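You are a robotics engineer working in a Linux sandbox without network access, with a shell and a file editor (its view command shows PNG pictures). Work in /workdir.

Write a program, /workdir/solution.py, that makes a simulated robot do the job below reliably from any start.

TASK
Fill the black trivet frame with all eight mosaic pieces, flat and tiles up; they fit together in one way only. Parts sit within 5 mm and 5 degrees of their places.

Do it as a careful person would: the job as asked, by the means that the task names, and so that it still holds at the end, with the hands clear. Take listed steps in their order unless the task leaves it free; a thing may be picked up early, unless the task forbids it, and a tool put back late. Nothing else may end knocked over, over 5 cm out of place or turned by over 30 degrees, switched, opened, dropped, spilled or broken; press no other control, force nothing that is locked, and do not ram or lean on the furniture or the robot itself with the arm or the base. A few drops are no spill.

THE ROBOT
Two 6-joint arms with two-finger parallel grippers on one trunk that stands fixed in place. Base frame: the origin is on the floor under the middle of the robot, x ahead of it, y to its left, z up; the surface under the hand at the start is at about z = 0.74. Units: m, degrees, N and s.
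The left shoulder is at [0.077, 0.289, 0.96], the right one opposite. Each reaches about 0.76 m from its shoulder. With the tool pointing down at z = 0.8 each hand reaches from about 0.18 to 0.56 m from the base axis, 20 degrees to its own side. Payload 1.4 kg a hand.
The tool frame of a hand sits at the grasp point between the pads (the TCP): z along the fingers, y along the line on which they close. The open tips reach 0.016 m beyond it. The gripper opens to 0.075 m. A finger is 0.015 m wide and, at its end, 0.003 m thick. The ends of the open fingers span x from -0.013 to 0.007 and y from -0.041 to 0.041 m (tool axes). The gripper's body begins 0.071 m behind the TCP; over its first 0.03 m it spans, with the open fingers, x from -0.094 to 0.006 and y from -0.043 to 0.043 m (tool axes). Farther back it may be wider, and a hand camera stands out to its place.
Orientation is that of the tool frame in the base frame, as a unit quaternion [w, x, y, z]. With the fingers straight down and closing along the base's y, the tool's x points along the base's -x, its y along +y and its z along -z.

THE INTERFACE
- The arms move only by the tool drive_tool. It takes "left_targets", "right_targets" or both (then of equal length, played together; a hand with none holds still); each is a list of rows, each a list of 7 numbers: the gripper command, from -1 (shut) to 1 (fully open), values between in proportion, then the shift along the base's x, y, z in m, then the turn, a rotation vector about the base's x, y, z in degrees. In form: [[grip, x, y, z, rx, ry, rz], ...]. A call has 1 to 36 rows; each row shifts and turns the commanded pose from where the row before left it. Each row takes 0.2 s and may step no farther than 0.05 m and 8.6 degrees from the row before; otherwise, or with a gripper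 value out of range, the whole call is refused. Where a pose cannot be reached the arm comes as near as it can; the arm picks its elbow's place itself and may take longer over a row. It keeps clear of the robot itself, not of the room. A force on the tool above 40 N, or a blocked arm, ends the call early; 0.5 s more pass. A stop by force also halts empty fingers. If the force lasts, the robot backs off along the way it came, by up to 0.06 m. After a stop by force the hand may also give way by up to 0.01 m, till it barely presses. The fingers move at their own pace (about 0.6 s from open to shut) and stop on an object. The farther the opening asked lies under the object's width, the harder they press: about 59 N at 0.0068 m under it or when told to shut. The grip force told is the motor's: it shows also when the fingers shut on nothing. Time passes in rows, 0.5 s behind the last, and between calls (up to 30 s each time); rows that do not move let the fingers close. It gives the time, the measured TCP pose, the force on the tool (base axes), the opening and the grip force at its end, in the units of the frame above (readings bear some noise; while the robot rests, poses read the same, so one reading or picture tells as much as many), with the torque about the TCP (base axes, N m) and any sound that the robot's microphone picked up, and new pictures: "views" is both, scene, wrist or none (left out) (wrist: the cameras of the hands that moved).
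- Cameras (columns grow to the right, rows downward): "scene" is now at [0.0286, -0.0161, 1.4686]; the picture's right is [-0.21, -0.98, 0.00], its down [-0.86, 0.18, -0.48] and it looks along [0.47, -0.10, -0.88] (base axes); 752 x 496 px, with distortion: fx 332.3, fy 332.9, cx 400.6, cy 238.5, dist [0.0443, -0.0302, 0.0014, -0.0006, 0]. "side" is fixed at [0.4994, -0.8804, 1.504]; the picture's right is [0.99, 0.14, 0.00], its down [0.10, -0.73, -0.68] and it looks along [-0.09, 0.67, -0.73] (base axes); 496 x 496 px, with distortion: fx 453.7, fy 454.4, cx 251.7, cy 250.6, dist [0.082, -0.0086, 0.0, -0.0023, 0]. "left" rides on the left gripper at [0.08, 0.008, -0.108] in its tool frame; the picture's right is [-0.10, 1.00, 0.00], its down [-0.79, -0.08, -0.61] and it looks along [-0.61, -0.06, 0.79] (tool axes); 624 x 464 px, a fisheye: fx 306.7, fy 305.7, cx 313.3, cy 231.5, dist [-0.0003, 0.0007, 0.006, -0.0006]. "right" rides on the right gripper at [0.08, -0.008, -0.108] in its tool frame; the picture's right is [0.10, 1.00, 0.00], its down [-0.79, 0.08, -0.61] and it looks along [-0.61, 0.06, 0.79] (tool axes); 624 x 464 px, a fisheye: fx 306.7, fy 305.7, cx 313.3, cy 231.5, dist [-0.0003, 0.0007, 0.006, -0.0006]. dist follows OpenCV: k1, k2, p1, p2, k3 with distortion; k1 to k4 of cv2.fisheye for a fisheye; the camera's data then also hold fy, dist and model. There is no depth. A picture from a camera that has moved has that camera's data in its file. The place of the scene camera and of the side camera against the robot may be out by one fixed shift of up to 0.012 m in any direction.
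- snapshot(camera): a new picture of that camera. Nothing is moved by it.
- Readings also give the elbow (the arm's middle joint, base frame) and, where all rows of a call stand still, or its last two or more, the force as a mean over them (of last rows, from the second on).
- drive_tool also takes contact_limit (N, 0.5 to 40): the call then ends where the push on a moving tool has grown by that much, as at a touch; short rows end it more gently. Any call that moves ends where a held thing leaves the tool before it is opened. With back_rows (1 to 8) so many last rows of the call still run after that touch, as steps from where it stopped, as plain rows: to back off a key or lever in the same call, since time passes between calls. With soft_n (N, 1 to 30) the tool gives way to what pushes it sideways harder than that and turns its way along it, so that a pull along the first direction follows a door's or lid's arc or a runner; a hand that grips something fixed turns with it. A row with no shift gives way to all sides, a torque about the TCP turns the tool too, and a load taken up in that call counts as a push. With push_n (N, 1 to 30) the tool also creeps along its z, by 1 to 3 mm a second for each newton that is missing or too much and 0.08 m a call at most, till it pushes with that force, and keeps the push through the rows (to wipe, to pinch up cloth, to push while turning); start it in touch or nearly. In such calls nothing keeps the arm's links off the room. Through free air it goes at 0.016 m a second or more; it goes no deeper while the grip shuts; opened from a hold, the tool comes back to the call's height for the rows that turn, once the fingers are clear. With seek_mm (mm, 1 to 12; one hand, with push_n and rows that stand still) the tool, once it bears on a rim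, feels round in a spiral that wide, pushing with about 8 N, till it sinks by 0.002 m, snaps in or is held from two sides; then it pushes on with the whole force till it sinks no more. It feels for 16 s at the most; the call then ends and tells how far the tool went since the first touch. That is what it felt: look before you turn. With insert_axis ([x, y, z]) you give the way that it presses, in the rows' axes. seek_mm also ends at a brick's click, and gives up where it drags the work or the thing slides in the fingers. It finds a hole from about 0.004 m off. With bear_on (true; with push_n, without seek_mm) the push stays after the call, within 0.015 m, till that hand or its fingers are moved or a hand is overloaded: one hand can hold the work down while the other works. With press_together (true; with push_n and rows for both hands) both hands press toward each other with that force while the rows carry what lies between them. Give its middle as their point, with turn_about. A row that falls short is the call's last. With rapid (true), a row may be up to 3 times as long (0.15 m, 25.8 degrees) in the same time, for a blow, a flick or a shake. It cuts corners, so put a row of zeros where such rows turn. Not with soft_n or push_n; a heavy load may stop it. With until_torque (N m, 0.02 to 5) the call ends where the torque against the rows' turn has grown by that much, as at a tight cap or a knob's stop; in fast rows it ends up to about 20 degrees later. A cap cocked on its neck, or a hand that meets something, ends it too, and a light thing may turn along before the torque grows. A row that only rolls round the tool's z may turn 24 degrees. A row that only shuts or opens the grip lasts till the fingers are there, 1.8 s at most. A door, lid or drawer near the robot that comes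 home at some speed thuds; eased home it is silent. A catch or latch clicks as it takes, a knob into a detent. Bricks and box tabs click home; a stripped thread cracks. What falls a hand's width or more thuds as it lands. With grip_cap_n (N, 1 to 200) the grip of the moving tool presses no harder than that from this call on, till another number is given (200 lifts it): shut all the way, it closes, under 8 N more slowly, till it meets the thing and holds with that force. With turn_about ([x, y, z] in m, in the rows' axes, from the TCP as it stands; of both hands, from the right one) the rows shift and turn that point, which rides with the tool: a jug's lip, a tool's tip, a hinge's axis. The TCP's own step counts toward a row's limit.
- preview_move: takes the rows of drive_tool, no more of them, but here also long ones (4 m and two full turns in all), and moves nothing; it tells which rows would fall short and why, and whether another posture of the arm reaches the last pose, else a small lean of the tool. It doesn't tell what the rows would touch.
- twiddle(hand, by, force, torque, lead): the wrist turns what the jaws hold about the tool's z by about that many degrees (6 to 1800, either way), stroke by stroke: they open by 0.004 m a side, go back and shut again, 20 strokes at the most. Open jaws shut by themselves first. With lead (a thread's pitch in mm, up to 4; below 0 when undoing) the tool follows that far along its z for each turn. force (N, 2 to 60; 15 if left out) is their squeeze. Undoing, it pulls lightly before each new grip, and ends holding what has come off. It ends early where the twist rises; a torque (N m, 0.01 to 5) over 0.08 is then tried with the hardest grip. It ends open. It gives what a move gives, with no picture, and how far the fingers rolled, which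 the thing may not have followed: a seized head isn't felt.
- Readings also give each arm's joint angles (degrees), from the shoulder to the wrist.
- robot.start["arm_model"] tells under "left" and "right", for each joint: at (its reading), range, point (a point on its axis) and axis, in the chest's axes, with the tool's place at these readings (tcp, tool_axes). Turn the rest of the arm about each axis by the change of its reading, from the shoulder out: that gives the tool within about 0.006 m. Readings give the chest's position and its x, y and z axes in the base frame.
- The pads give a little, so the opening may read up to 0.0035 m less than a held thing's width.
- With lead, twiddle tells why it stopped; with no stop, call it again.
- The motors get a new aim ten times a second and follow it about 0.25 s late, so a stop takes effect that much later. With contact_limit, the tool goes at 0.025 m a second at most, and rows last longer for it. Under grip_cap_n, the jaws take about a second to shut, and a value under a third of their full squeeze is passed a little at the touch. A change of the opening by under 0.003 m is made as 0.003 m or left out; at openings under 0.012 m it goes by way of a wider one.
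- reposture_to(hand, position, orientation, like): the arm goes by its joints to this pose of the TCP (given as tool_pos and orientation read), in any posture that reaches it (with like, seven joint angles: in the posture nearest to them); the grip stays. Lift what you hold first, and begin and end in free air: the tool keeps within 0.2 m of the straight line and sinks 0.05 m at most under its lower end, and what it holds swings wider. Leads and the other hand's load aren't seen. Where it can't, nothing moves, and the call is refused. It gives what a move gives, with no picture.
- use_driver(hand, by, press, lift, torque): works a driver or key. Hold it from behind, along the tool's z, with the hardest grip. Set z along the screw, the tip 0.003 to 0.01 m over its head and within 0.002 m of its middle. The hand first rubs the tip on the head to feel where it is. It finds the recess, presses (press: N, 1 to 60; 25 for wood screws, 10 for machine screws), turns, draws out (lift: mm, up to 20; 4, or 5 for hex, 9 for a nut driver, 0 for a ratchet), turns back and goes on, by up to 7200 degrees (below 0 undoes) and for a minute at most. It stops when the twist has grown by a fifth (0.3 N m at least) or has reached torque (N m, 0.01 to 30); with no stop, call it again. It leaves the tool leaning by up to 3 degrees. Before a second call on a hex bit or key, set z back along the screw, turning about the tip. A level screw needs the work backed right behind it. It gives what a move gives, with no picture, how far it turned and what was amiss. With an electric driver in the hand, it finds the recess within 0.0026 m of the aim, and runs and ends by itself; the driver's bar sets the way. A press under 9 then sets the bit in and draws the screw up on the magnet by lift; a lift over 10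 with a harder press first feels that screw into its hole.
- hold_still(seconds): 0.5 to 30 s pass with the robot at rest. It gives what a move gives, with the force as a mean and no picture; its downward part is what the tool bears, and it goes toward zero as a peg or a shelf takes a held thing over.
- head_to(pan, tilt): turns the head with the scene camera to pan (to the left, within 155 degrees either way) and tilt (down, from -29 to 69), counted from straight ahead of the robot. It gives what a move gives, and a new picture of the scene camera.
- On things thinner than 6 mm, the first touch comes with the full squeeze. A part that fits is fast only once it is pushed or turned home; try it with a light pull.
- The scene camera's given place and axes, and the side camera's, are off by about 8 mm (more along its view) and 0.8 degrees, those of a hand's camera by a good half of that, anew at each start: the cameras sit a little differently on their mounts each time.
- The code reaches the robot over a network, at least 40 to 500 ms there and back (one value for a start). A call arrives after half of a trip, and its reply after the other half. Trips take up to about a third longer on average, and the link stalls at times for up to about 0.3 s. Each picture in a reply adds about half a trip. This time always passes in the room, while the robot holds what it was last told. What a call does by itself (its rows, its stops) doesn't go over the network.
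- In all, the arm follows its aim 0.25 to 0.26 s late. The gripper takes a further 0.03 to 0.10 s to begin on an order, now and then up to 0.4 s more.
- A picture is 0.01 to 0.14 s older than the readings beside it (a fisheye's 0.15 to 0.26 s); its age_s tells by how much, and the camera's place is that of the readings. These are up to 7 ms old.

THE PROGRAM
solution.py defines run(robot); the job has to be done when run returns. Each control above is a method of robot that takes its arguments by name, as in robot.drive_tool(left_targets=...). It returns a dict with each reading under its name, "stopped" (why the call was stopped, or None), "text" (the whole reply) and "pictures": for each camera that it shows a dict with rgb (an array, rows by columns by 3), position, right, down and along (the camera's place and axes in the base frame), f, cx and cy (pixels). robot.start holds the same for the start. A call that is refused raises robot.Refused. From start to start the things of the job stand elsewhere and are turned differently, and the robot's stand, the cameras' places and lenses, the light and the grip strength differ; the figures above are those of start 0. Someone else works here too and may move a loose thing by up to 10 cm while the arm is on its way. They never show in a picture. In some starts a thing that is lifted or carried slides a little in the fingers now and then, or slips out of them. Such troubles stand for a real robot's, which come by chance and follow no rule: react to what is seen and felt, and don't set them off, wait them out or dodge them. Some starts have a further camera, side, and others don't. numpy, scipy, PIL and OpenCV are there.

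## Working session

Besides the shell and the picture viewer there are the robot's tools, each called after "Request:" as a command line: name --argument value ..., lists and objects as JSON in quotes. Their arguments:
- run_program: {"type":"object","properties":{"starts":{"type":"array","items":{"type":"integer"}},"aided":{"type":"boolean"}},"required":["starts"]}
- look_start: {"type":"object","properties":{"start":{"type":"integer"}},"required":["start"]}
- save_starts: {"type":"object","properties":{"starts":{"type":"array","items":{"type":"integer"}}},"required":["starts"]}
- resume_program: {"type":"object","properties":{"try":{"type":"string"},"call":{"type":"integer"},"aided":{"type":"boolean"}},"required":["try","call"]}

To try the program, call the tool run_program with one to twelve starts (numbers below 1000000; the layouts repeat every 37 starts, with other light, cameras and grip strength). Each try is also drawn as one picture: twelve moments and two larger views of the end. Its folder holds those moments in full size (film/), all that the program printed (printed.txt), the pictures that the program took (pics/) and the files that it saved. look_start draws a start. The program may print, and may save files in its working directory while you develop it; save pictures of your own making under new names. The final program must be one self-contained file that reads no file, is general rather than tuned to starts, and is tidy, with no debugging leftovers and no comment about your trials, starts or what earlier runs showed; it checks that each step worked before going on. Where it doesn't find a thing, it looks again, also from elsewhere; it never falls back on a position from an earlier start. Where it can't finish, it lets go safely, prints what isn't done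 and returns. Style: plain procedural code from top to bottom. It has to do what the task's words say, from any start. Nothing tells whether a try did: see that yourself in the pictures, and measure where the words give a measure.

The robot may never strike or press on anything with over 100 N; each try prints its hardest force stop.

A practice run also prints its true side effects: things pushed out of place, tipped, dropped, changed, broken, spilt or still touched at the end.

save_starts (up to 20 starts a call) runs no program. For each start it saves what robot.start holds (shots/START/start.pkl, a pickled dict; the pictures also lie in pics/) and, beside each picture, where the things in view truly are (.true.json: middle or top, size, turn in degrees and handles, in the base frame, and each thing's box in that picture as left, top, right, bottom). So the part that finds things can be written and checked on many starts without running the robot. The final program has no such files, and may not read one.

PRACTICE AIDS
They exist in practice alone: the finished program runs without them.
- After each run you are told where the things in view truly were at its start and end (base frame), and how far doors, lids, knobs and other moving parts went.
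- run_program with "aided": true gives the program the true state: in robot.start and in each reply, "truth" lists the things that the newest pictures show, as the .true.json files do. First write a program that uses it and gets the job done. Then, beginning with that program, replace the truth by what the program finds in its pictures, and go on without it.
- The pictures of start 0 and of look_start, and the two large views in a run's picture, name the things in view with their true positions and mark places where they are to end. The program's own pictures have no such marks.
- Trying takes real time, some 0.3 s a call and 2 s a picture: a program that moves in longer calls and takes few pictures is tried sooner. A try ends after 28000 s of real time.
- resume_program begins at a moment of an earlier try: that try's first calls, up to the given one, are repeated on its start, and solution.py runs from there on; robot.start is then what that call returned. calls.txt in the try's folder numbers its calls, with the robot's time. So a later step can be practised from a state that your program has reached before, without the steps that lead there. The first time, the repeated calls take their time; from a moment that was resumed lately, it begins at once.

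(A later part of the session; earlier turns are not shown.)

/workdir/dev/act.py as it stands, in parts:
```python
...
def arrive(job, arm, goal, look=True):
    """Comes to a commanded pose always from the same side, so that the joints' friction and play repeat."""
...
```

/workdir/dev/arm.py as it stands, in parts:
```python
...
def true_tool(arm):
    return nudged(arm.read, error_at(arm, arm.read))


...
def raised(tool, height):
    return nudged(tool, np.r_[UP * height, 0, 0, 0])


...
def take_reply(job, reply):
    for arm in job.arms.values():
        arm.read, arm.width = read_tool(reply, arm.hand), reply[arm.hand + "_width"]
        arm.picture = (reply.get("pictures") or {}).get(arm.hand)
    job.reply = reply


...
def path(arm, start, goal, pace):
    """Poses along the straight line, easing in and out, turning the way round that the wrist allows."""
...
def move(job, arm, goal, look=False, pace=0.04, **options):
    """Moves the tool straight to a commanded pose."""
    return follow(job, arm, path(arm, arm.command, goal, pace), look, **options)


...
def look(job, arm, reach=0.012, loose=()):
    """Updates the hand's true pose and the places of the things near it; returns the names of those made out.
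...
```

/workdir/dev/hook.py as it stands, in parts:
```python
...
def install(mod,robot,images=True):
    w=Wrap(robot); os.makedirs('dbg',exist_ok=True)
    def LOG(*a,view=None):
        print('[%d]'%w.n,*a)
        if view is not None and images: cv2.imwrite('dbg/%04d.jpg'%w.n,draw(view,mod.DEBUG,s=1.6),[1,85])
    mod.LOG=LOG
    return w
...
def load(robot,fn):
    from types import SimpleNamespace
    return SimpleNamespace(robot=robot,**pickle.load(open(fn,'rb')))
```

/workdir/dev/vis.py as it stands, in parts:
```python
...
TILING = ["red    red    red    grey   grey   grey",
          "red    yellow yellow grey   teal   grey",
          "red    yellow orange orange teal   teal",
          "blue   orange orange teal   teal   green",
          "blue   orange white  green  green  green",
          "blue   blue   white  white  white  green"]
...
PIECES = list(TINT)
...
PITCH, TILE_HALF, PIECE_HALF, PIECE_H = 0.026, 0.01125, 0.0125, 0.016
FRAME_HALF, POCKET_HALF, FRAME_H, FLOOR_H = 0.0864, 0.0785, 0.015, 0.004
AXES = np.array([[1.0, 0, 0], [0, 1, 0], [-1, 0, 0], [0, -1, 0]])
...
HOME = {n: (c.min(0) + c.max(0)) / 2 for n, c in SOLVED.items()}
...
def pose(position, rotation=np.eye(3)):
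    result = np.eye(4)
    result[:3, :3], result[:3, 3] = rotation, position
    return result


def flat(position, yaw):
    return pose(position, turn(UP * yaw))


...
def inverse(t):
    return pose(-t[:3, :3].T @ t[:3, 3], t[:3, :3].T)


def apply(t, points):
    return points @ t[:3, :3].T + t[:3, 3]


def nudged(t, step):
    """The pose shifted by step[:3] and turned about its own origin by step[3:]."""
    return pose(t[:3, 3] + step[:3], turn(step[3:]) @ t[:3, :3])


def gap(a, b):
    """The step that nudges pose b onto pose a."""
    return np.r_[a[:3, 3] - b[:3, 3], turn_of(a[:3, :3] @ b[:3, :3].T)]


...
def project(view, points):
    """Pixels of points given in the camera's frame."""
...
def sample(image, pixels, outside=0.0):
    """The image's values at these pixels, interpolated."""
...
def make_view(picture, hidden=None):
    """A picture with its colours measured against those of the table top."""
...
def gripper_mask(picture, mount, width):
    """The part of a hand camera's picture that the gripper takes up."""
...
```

View /workdir/dev/m1.jpg

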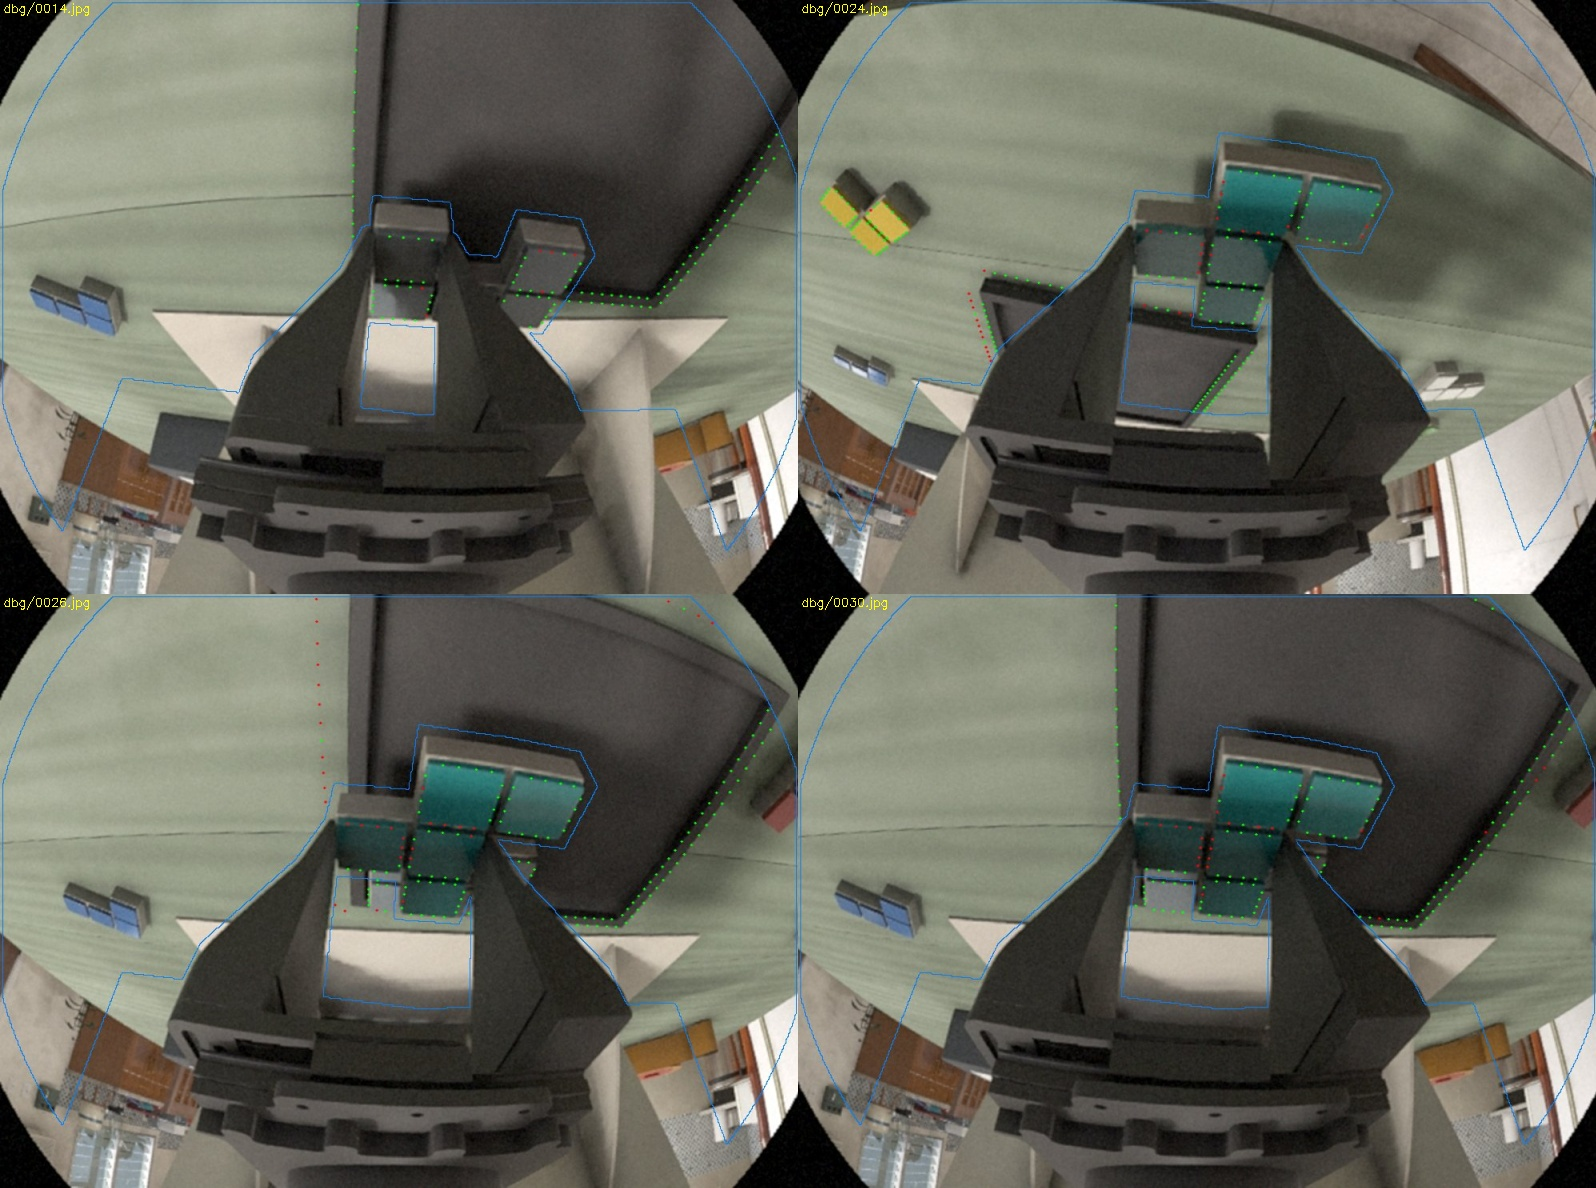

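```bash
cd /workdir/runs/007_start9; ls pics | head -40 | tr '\n' ' '; sed -i 's/0.0785, 0.015, 0.004/0.0785, 0.015, 0.008/' ../../dev/vis.py; python3 - <<'EOF'
import cv2,glob,numpy as np
fs=sorted(glob.glob('pics/*_right.png'))
def crop(f,x,y,w=200,h=150,s=4,g=.7):
    im=cv2.imread(f)[y:y+h,x:x+w]; im=(255*(im/255.)**g).astype(np.uint8)
    return cv2.resize(im,None,fx=s,fy=s,interpolation=cv2.INTER_CUBIC)
print(len(fs))
cv2.imwrite('../../dev/z.png',np.vstack([np.hstack([crop(fs[2],270,140),crop(fs[16],270,130)]),np.hstack([crop(fs[18],255,110),crop(fs[21],255,100)])]))
EOF
```

```text
000_left.json 000_left.png 000_right.json 000_right.png 000_scene.json 000_scene.png 000_side.json 000_side.png 004_scene.json 004_scene.png 005_right.json 005_right.png 006_right.json 006_right.png 008_right.json 008_right.png 009_right.json 009_right.png 010_right.json 010_right.png 012_right.json 012_right.png 013_right.json 013_right.png 015_right.json 015_right.png 016_right.json 016_right.png 017_right.json 017_right.png 019_right.json 019_right.png 020_right.json 020_right.png 021_right.json 021_right.png 023_right.json 023_right.png 025_right.json 025_right.png 27
```

View /workdir/dev/z.png

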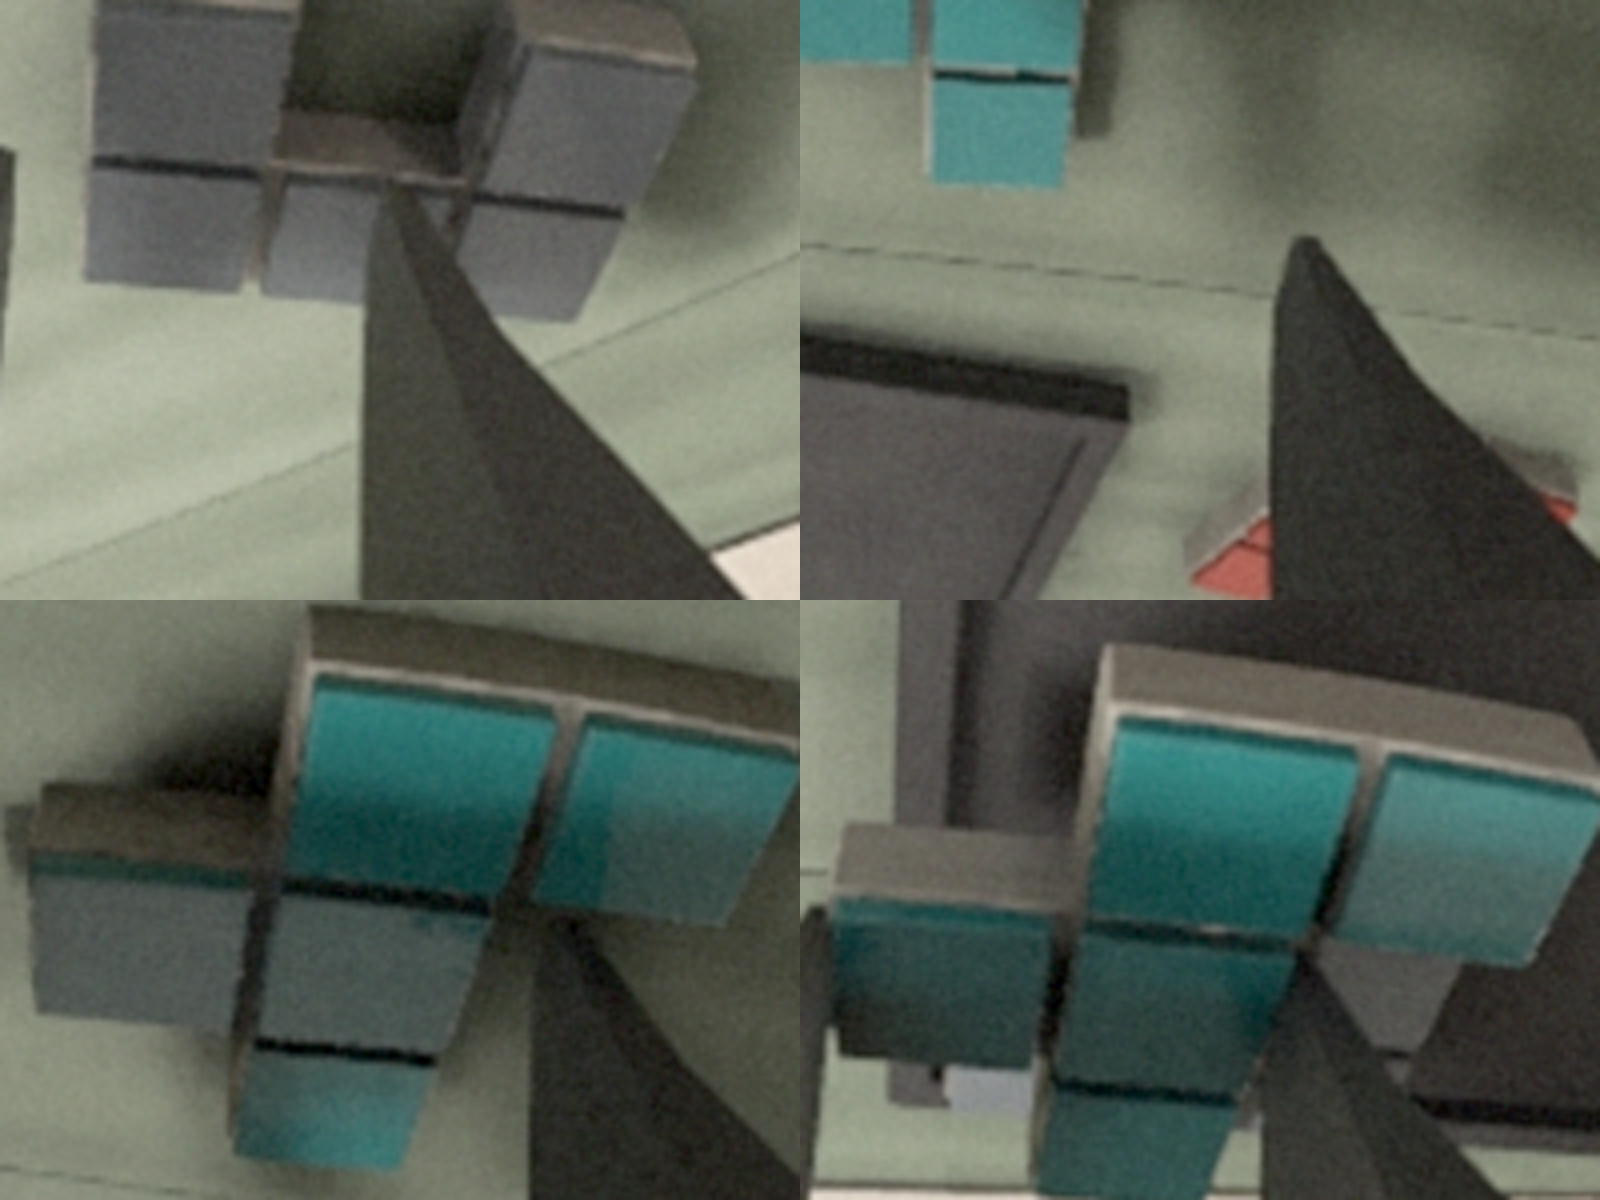

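```bash
cd /workdir; tail -3 runs/007_start9/calls.txt | cut -c1-150; cat > solution.py <<'EOF'
import sys; sys.path.insert(0,'/workdir/dev')
import arm as A, hook, pickle
from act import *
U=np.array([1e3,1e3,1e3,57.3,57.3,57.3])
def tru(job,tag):
    for t in job.reply.get('truth') or []:
        if ('mosaic' in t['name'] and t['centre'][2]>.75) or 'frame' in t['name']: print('      T',tag,t['name'][:6],t['size'][:2],t['centre'],t['yaw'],t['tilt'],t['foot_top_z'])
def seat(job,name,q): return job.things['frame']@flat([0,0,FLOOR_H],q*np.pi/2)@pose(HOME[name])
def run(robot):
    robot=hook.install(A,robot)
    job=hook.load(robot,'/workdir/runs/007_start9/state_teal.pkl'); a=job.arms['right']; q=job.q; name='teal'
    job.things['grey']=seat(job,'grey',q)
    def show(tag):
        look(job,a); print('  ',tag,gap(true_tool(a)@a.hold,seat(job,name,q))*U,'F',job.reply['right_ft_force'],job.reply['right_torque'],'cmd-read',gap(a.command,a.read)*U); tru(job,'')
    move(job,a,raised(a.command,.01))
    for d in([0,.003],[.0025,.0025],[-.002,-.003]):
        off=gap(a.command,true_tool(a)); off[2]=-.002
        want=lambda h: nudged(raised(seat(job,name,q),h)@inverse(a.hold),off+np.r_[d,0,0,0,0])
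        arrive(job,a,want(.021)); show('hover')
        move(job,a,want(.008),True,pace=.004,contact_limit=5); show('touch')
        r=robot.drive_tool(right_targets=[[-1,0,0,0,0,0,0]]*3,push_n=6,seek_mm=5,insert_axis=[0,0,-1],views='wrist')
        print([l for l in r['text'].split('\n') if 'seek' in l or 'felt' in l or 'sank' in l or 'touch' in l],r['clock']-job.reply['clock'])
        take_reply(job,r); a.command=a.read; show('seek')
        move(job,a,raised(a.command,.025),True,pace=.006); show('up')
EOF
```

```text
28 67.1 s drive_tool
29 69.6 s drive_tool
30 72.1 s drive_tool
```

Request:
resume_program --try "runs/007_start9" --call 30 --aided true

```text
start 9: the program ran to its end; ended at 147 s after 13 calls; force stops 0; side effects: tv teal is still touched; picture: runs/008_start9/film.png
truly, at the start (base frame, m): trivet frame middle [0.501, -0.108, 0.747], turned -5.0 degrees; mosaic piece middle [0.353, -0.251, 0.748], turned -57.0 degrees; mosaic piece middle [0.461, 0.195, 0.748], turned -170.0 degrees; mosaic piece middle [0.603, -0.414, 0.748], turned -119.0 degrees; mosaic piece middle [0.321, -0.056, 0.748], turned 5.0 degrees; mosaic piece middle [0.466, -0.321, 0.748], turned -45.0 degrees; mosaic piece middle [0.593, 0.225, 0.748], turned 159.0 degrees; mosaic piece middle [0.409, -0.477, 0.748], turned -39.0 degrees; mosaic piece middle [0.466, 0.065, 0.748], turned 162.0 degrees
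truly, at the end (base frame, m): trivet frame middle [0.501, -0.108, 0.747], turned -5.0 degrees; mosaic piece middle [0.353, -0.251, 0.748], turned -57.0 degrees; mosaic piece middle [0.461, 0.195, 0.748], turned -170.0 degrees; mosaic piece middle [0.603, -0.414, 0.748], turned -119.0 degrees; mosaic piece middle [0.491, -0.153, 0.784], turned -5.0 degrees; mosaic piece middle [0.54, -0.149, 0.756], turned -3.0 degrees; mosaic piece middle [0.593, 0.225, 0.748], turned 159.0 degrees; mosaic piece middle [0.409, -0.477, 0.748], turned -39.0 degrees; mosaic piece middle [0.466, 0.065, 0.748], turned 162.0 degrees; leaflet middle [0.721, -0.14, 0.873], turned 90.0 degrees
truly, parts that move: gift carton front top flap turns from 90 (shut) to 0 (open) degrees: 0 at the start, 0 to 0 on the way, 0 at the end; gift carton left top flap turns from 90 (shut) to 0 (open) degrees: 0 at the start, 0 to 0 on the way, 0 at the end; gift carton back top flap turns from 90 (shut) to 0 (open) degrees: 0 at the start, 0 to 0 on the way, 0 at the end
e': '81/0.98', 'red': '25/0.88'}
   up [-13.69   6.97  28.96   0.17  -0.45  -0.29] F [-1.1, -0.8, -2.6] [-0.02, -0.04, 0.0] cmd-read [11.5  -2.6   8.1  -0.5  -3.21 -0.2 ]
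      T  trivet [0.173, 0.173] [0.501, -0.108, 0.747] -5.0 0 [0.74, 0.755]
      T  mosaic [0.077, 0.077] [0.497, -0.141, 0.785] -5.0 1 [0.776, 0.793]
      T  mosaic [0.051, 0.077] [0.542, -0.148, 0.756] -3.0 0 [0.748, 0.764]
[10] held teal (72, 0.6388888888888888) [-0.5  0.1  0.1  0.3 -0.9  0. ]
[10] look {'frame': '73/0.99'}
   hover [-1.62 -3.38 15.6  -0.01 -1.08 -0.62] F [-4.8, -1.9, 2.1] [0.04, -0.09, -0.07] cmd-read [12.64 -2.62  5.49 -0.73 -2.98  0.42]
      T  trivet [0.173, 0.173] [0.501, -0.108, 0.747] -5.0 0 [0.74, 0.755]
      T  mosaic [0.077, 0.077] [0.508, -0.151, 0.771] -6.0 1 [0.763, 0.779]
      T  mosaic [0.051, 0.077] [0.542, -0.148, 0.756] -3.0 0 [0.748, 0.763]
   !call 11 drive_tool stopped in row 2 (right hand): the force on the tool changed by as much as was asked; the commanded pose now lies on the row's line, as far along as the tool got []
[11] held teal (72, 0.6805555555555556) [ 0.3 -0.2 -0.3  0.1  0.3 -0. ]
[11] look {'frame': '71/1.00'}
   touch [-1.33 -3.06 16.01 -0.04 -0.67 -0.41] F [2.9, -0.2, 0.6] [0.05, -0.03, 0.0] cmd-read [0. 0. 0. 0. 0. 0.]
      T  trivet [0.173, 0.173] [0.501, -0.108, 0.747] -5.0 0 [0.74, 0.755]
      T  mosaic [0.077, 0.077] [0.509, -0.151, 0.771] -5.0 0 [0.763, 0.779]
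      T  mosaic [0.051, 0.077] [0.542, -0.148, 0.756] -3.0 0 [0.748, 0.764]
['the right tool went since the first touch: [-0.0032, -0.0025, -0.0008]'] 17.80000000000001
[12] held teal (72, 0.7777777777777778) [ 0.3  0.1  0.1 -0.2  0.5 -0.3]
[12] look {'frame': '72/0.99'}
   seek [-2.28 -5.61 15.27  0.11 -3.84  0.18] F [-2.7, -3.2, 8.9] [0.08, -0.18, 0.04] cmd-read [0. 0. 0. 0. 0. 0.]
      T  trivet [0.173, 0.173] [0.501, -0.108, 0.747] -5.0 0 [0.74, 0.755]
      T  mosaic [0.077, 0.077] [0.507, -0.153, 0.771] -5.0 4 [0.76, 0.781]
      T  mosaic [0.051, 0.077] [0.54, -0.149, 0.757] -3.0 3 [0.748, 0.766]
[13] held teal (72, 0.6527777777777778) [ 0.1 -0.5 -0.7  0.3 -0.4  0.4]
[13] look {'frame': '89/0.94'}
   up [-21.08  -5.72  28.92  -0.58  -0.3   -0.03] F [-0.9, -0.2, -3.5] [-0.06, -0.03, -0.03] cmd-read [13.8   1.1   8.7   0.53 -3.26 -0.08]
      T  trivet [0.173, 0.173] [0.501, -0.108, 0.747] -5.0 0 [0.74, 0.755]
      T  mosaic [0.077, 0.077] [0.491, -0.153, 0.784] -5.0 1 [0.775, 0.792]
      T  mosaic [0.051, 0.077] [0.54, -0.149, 0.756] -3.0 0 [0.748, 0.764]
```

```bash
cd /workdir/runs/008_start9; grep -v "trivet\|^\[.*look" printed.txt | cut -c1-190 | head -48
```

```text
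[2] held teal (72, 0.7361111111111112) [ 0.6 -0.3 -0.8 -0.3  0.6 -0.4]
   hover [ 0.27  2.09 20.3   0.71  0.5   0.37] F [-1.3, -0.7, 1.2] [-0.03, 0.02, 0.02] cmd-read [0.1  2.17 0.34 0.38 0.27 0.52]
      T  mosaic [0.077, 0.077] [0.512, -0.145, 0.776] -5.0 0 [0.768, 0.784]
      T  mosaic [0.051, 0.077] [0.549, -0.149, 0.756] -5.0 0 [0.748, 0.764]
   !call 3 drive_tool stopped in row 5 (right hand): the force on the tool changed by as much as was asked; the commanded pose now lies on the row's line, as far along as the tool got []
[3] held teal (72, 0.7222222222222222) [-0.5  0.1  0.3 -0.2 -0.9  0.4]
   touch [ 0.66  3.67 15.93  0.65 -0.52  0.19] F [0.0, 0.5, -0.1] [0.03, -0.02, 0.02] cmd-read [0. 0. 0. 0. 0. 0.]
      T  mosaic [0.077, 0.077] [0.512, -0.143, 0.771] -5.0 0 [0.763, 0.779]
      T  mosaic [0.051, 0.077] [0.549, -0.149, 0.756] -5.0 0 [0.748, 0.764]
['the right tool went since the first touch: [-0.0025, -0.0029, -0.0013]'] 17.60000000000001
[4] held teal (72, 0.7777777777777778) [-0.   0.1  0.4  0.3 -0.   0. ]
   seek [-0.33  1.01 14.3   0.81 -4.53  0.29] F [-2.5, -1.7, 6.6] [-0.12, -0.21, 0.05] cmd-read [0. 0. 0. 0. 0. 0.]
      T  mosaic [0.077, 0.077] [0.51, -0.146, 0.77] -5.0 4 [0.76, 0.781]
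      T  mosaic [0.051, 0.077] [0.547, -0.148, 0.758] -5.0 5 [0.748, 0.768]
[5] held teal (72, 0.7777777777777778) [ 0.1  0.  -0.2 -0.2  0.2 -0.4]
   up [-18.8    0.09  28.     0.05  -0.33   0.57] F [-0.1, -0.6, -3.8] [-0.01, -0.03, 0.01] cmd-read [14.5   2.    9.4   0.36 -3.6   0.24]
      T  mosaic [0.077, 0.077] [0.493, -0.148, 0.783] -5.0 1 [0.775, 0.791]
      T  mosaic [0.051, 0.077] [0.544, -0.151, 0.756] -3.0 0 [0.748, 0.764]
[6] held teal (72, 0.6805555555555556) [-0.  -0.1  0.2  0.4 -0.1  0.4]
   hover [ 3.08  2.1  15.98 -0.24 -0.39 -1.33] F [0.6, 0.2, 1.8] [0.08, 0.02, -0.04] cmd-read [15.22  1.38  5.13  0.36 -3.26  0.95]
      T  mosaic [0.077, 0.077] [0.514, -0.145, 0.771] -6.0 1 [0.763, 0.78]
      T  mosaic [0.051, 0.077] [0.544, -0.151, 0.756] -3.0 0 [0.748, 0.764]
   !call 7 drive_tool stopped in row 2 (right hand): the force on the tool changed by as much as was asked; the commanded pose now lies on the row's line, as far along as the tool got []
[7] held teal (72, 0.75) [-0.   0.1  0.1 -0.4 -0.1 -0. ]
   touch [ 3.51  2.18 15.66  0.4  -0.34 -0.91] F [-5.2, -2.9, 1.3] [-0.02, -0.02, -0.02] cmd-read [0. 0. 0. 0. 0. 0.]
      T  mosaic [0.077, 0.077] [0.514, -0.145, 0.771] -6.0 0 [0.763, 0.779]
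      T  mosaic [0.051, 0.077] [0.544, -0.151, 0.756] -3.0 0 [0.748, 0.764]
['the right tool went since the first touch: [-0.004, 0.0002, -0.0009]'] 17.700000000000003
[8] held teal (72, 0.7777777777777778) [-0.1  0.   0.1  0.  -0.1  0.1]
   seek [ 1.01  2.26 15.09 -0.95 -3.86 -0.88] F [-2.4, -3.8, 8.1] [0.07, -0.17, -0.03] cmd-read [0. 0. 0. 0. 0. 0.]
      T  mosaic [0.077, 0.077] [0.511, -0.145, 0.771] -6.0 4 [0.76, 0.781]
      T  mosaic [0.051, 0.077] [0.542, -0.149, 0.757] -3.0 3 [0.748, 0.766]
[9] held teal (72, 0.7083333333333334) [-0.1  0.1  0.1 -0.3 -0.1 -0. ]
   up [-13.69   6.97  28.96   0.17  -0.45  -0.29] F [-1.1, -0.8, -2.6] [-0.02, -0.04, 0.0] cmd-read [11.5  -2.6   8.1  -0.5  -3.21 -0.2 ]
      T  mosaic [0.077, 0.077] [0.497, -0.141, 0.785] -5.0 1 [0.776, 0.793]
      T  mosaic [0.051, 0.077] [0.542, -0.148, 0.756] -3.0 0 [0.748, 0.764]
[10] held teal (72, 0.6388888888888888) [-0.5  0.1  0.1  0.3 -0.9  0. ]
   hover [-1.62 -3.38 15.6  -0.01 -1.08 -0.62] F [-4.8, -1.9, 2.1] [0.04, -0.09, -0.07] cmd-read [12.64 -2.62  5.49 -0.73 -2.98  0.42]
      T  mosaic [0.077, 0.077] [0.508, -0.151, 0.771] -6.0 1 [0.763, 0.779]
      T  mosaic [0.051, 0.077] [0.542, -0.148, 0.756] -3.0 0 [0.748, 0.763]
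   !call 11 drive_tool stopped in row 2 (right hand): the force on the tool changed by as much as was asked; the commanded pose now lies on the row's line, as far along as the tool got []
[11] held teal (72, 0.6805555555555556) [ 0.3 -0.2 -0.3  0.1  0.3 -0. ]
   touch [-1.33 -3.06 16.01 -0.04 -0.67 -0.41] F [2.9, -0.2, 0.6] [0.05, -0.03, 0.0] cmd-read [0. 0. 0. 0. 0. 0.]
      T  mosaic [0.077, 0.077] [0.509, -0.151, 0.771] -5.0 0 [0.763, 0.779]
      T  mosaic [0.051, 0.077] [0.542, -0.148, 0.756] -3.0 0 [0.748, 0.764]
['the right tool went since the first touch: [-0.0032, -0.0025, -0.0008]'] 17.80000000000001
[12] held teal (72, 0.7777777777777778) [ 0.3  0.1  0.1 -0.2  0.5 -0.3]
   seek [-2.28 -5.61 15.27  0.11 -3.84  0.18] F [-2.7, -3.2, 8.9] [0.08, -0.18, 0.04] cmd-read [0. 0. 0. 0. 0. 0.]
```

```bash
cd /workdir/dev
cat > orders.py <<'EOF'
from vis import *
import itertools
G={n:{(r,c) for r,row in enumerate(TILING) for c,w in enumerate(row.split()) if w==n} for n in PIECES}
D=[(-1,0),(0,-1),(1,0),(0,1)]
touch={(a,b):{k for k,d in enumerate(D) for (r,c) in G[a] if (r+d[0],c+d[1]) in G[b]} for a in G for b in G if a!=b}
res=[]
for o in itertools.permutations(PIECES):
    two=[];free=0
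    for i,a in enumerate(o):
        s=set().union(*[touch[a,b] for b in o[:i]])
        for k in(0,1):
            if k in s and k+2 in s: two.append((a,'xy'[k]))
    res.append((len(two),o,two))
res.sort(key=lambda r:r[0])
m=res[0][0]; best=[r for r in res if r[0]==m]; print(m,len(best))
import collections
print(collections.Counter(tuple(r[2]) for r in best))
for r in best[::max(1,len(best)//25)]: print(r)
EOF
python3 orders.py; cat ../runs/007_start9/pics/005_right.json | cut -c1-600
```

```text
1 48
Counter({(('grey', 'y'),): 48})
(1, ('teal', 'green', 'white', 'orange', 'yellow', 'red', 'blue', 'grey'), [('grey', 'y')])
(1, ('teal', 'green', 'white', 'orange', 'yellow', 'red', 'grey', 'blue'), [('grey', 'y')])
(1, ('teal', 'green', 'white', 'orange', 'yellow', 'blue', 'red', 'grey'), [('grey', 'y')])
(1, ('teal', 'green', 'white', 'orange', 'yellow', 'blue', 'grey', 'red'), [('grey', 'y')])
(1, ('teal', 'green', 'white', 'orange', 'yellow', 'grey', 'red', 'blue'), [('grey', 'y')])
(1, ('teal', 'green', 'white', 'orange', 'yellow', 'grey', 'blue', 'red'), [('grey', 'y')])
(1, ('teal', 'green', 'white', 'orange', 'blue', 'yellow', 'red', 'grey'), [('grey', 'y')])
(1, ('teal', 'green', 'white', 'orange', 'blue', 'yellow', 'grey', 'red'), [('grey', 'y')])
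(1, ('teal', 'green', 'white', 'orange', 'blue', 'grey', 'yellow', 'red'), [('grey', 'y')])
(1, ('teal', 'green', 'white', 'orange', 'grey', 'yellow', 'red', 'blue'), [('grey', 'y')])
(1, ('teal', 'green', 'white', 'orange', 'grey', 'yellow', 'blue', 'red'), [('grey', 'y')])
(1, ('teal', 'green', 'white', 'orange', 'grey', 'blue', 'yellow', 'red'), [('grey', 'y')])
(1, ('green', 'teal', 'white', 'orange', 'yellow', 'red', 'blue', 'grey'), [('grey', 'y')])
(1, ('green', 'teal', 'white', 'orange', 'yellow', 'red', 'grey', 'blue'), [('grey', 'y')])
(1, ('green', 'teal', 'white', 'orange', 'yellow', 'blue', 'red', 'grey'), [('grey', 'y')])
(1, ('green', 'teal', 'white', 'orange', 'yellow', 'blue', 'grey', 'red'), [('grey', 'y')])
(1, ('green', 'teal', 'white', 'orange', 'yellow', 'grey', 'red', 'blue'), [('grey', 'y')])
(1, ('green', 'teal', 'white', 'orange', 'yellow', 'grey', 'blue', 'red'), [('grey', 'y')])
(1, ('green', 'teal', 'white', 'orange', 'blue', 'yellow', 'red', 'grey'), [('grey', 'y')])
(1, ('green', 'teal', 'white', 'orange', 'blue', 'yellow', 'grey', 'red'), [('grey', 'y')])
(1, ('green', 'teal', 'white', 'orange', 'blue', 'grey', 'yellow', 'red'), [('grey', 'y')])
(1, ('green', 'teal', 'white', 'orange', 'grey', 'yellow', 'red', 'blue'), [('grey', 'y')])
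(1, ('green', 'teal', 'white', 'orange', 'grey', 'yellow', 'blue', 'red'), [('grey', 'y')])
(1, ('green', 'teal', 'white', 'orange', 'grey', 'blue', 'yellow', 'red'), [('grey', 'y')])
(1, ('green', 'white', 'teal', 'orange', 'yellow', 'red', 'blue', 'grey'), [('grey', 'y')])
(1, ('green', 'white', 'teal', 'orange', 'yellow', 'red', 'grey', 'blue'), [('grey', 'y')])
(1, ('green', 'white', 'teal', 'orange', 'yellow', 'blue', 'red', 'grey'), [('grey', 'y')])
(1, ('green', 'white', 'teal', 'orange', 'yellow', 'blue', 'grey', 'red'), [('grey', 'y')])
(1, ('green', 'white', 'teal', 'orange', 'yellow', 'grey', 'red', 'blue'), [('grey', 'y')])
(1, ('green', 'white', 'teal', 'orange', 'yellow', 'grey', 'blue', 'red'), [('grey', 'y')])
(1, ('green', 'white', 'teal', 'orange', 'blue', 'yellow', 'red', 'grey'), [('grey', 'y')])
(1, ('green', 'white', 'teal', 'orange', 'blue', 'yellow', 'grey', 'red'), [('grey', 'y')])
(1, ('green', 'white', 'teal', 'orange', 'blue', 'grey', 'yellow', 'red'), [('grey', 'y')])
(1, ('green', 'white', 'teal', 'orange', 'grey', 'yellow', 'red', 'blue'), [('grey', 'y')])
(1, ('green', 'white', 'teal', 'orange', 'grey', 'yellow', 'blue', 'red'), [('grey', 'y')])
(1, ('green', 'white', 'teal', 'orange', 'grey', 'blue', 'yellow', 'red'), [('grey', 'y')])
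(1, ('white', 'green', 'teal', 'orange', 'yellow', 'red', 'blue', 'grey'), [('grey', 'y')])
(1, ('white', 'green', 'teal', 'orange', 'yellow', 'red', 'grey', 'blue'), [('grey', 'y')])
(1, ('white', 'green', 'teal', 'orange', 'yellow', 'blue', 'red', 'grey'), [('grey', 'y')])
(1, ('white', 'green', 'teal', 'orange', 'yellow', 'blue', 'grey', 'red'), [('grey', 'y')])
(1, ('white', 'green', 'teal', 'orange', 'yellow', 'grey', 'red', 'blue'), [('grey', 'y')])
(1, ('white', 'green', 'teal', 'orange', 'yellow', 'grey', 'blue', 'red'), [('grey', 'y')])
(1, ('white', 'green', 'teal', 'orange', 'blue', 'yellow', 'red', 'grey'), [('grey', 'y')])
(1, ('white', 'green', 'teal', 'orange', 'blue', 'yellow', 'grey', 'red'), [('grey', 'y')])
(1, ('white', 'green', 'teal', 'orange', 'blue', 'grey', 'yellow', 'red'), [('grey', 'y')])
(1, ('white', 'green', 'teal', 'orange', 'grey', 'yellow', 'red', 'blue'), [('grey', 'y')])
(1, ('white', 'green', 'teal', 'orange', 'grey', 'yellow', 'blue', 'red'), [('grey', 'y')])
(1, ('white', 'green', 'teal', 'orange', 'grey', 'blue', 'yellow', 'red'), [('grey', 'y')])
{"position": [0.3731, -0.2892, 0.9191], "right": [0.6185, 0.7854, -0.0247], "down": [0.4905, -0.3612, 0.7931], "along": [0.614, -0.5026, -0.6086], "f": 306.7, "cx": 313.3, "cy": 231.5, "fy": 305.7, "dist": [-0.0003, 0.0007, 0.006, -0.0006], "model": "fisheye", "age_s": 0.213}
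```

```bash
cd /workdir/dev
cat > t6.py <<'EOF'
# averaged profiles across camera-facing sides of the held piece
from act import *
import pickle,glob,json
import matplotlib; matplotlib.use('Agg'); import matplotlib.pyplot as plt
from PIL import Image
st=pickle.load(open('../runs/007_start9/state_teal.pkl','rb')); a=st['arms']['right']
fs=sorted(glob.glob('../runs/007_start9/pics/*_right.png'))
fig,ax=plt.subplots(2,3,figsize=(16,9))
for k,f in enumerate([fs[20],fs[22],fs[-1]]):
    p=json.load(open(f[:-3]+'json')); p['rgb']=np.array(Image.open(f).convert('RGB'))
    v=make_view(p,gripper_mask(p,a.mount,a.width))
    _,fd,q=fit(v,a.mount,{'teal':a.hold},{'camera':FIXED,'teal':np.array([.004]*3+[.1]*3)},ranges=WIDE[3:])
    T=inverse(a.mount)@fd['teal']; eye=inverse(T)[:3,3]
    c=CELLS['teal'][3]
    for row,sg in enumerate((-1,1)):
        xs=np.arange(0.006,0.034,.0001)
        P=c+np.stack([np.c_[sg*xs,0*xs+y,0*xs+.016] for y in np.linspace(-.006,.006,13)])
        col=sample(p['rgb'].astype(np.float32),project(v,apply(T,P))).mean(0)
        for j,cc in enumerate('rgb'): ax[row,k].plot(xs*1e3,col[:,j],cc)
        for (o,z) in((.01125,.016),(.01125,.013),(.0125,.013),(.0125,0)):
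            Q=c+[sg*o,0,z]; t=(.016-eye[2])/(z-eye[2]); x=eye[0]+t*(Q[0]-eye[0])-c[0]
            ax[row,k].axvline(sg*x*1e3,color='k',lw=.5)
        ax[row,k].set_xlim(6,34)
plt.tight_layout();plt.savefig('z.png',dpi=80)
EOF
python3 t6.py
```

```text
Traceback (most recent call last):
  File "/workdir/dev/t6.py", line 4, in <module>
    import matplotlib; matplotlib.use('Agg'); import matplotlib.pyplot as plt
    ^^^^^^^^^^^^^^^^^
ModuleNotFoundError: No module named 'matplotlib'
```

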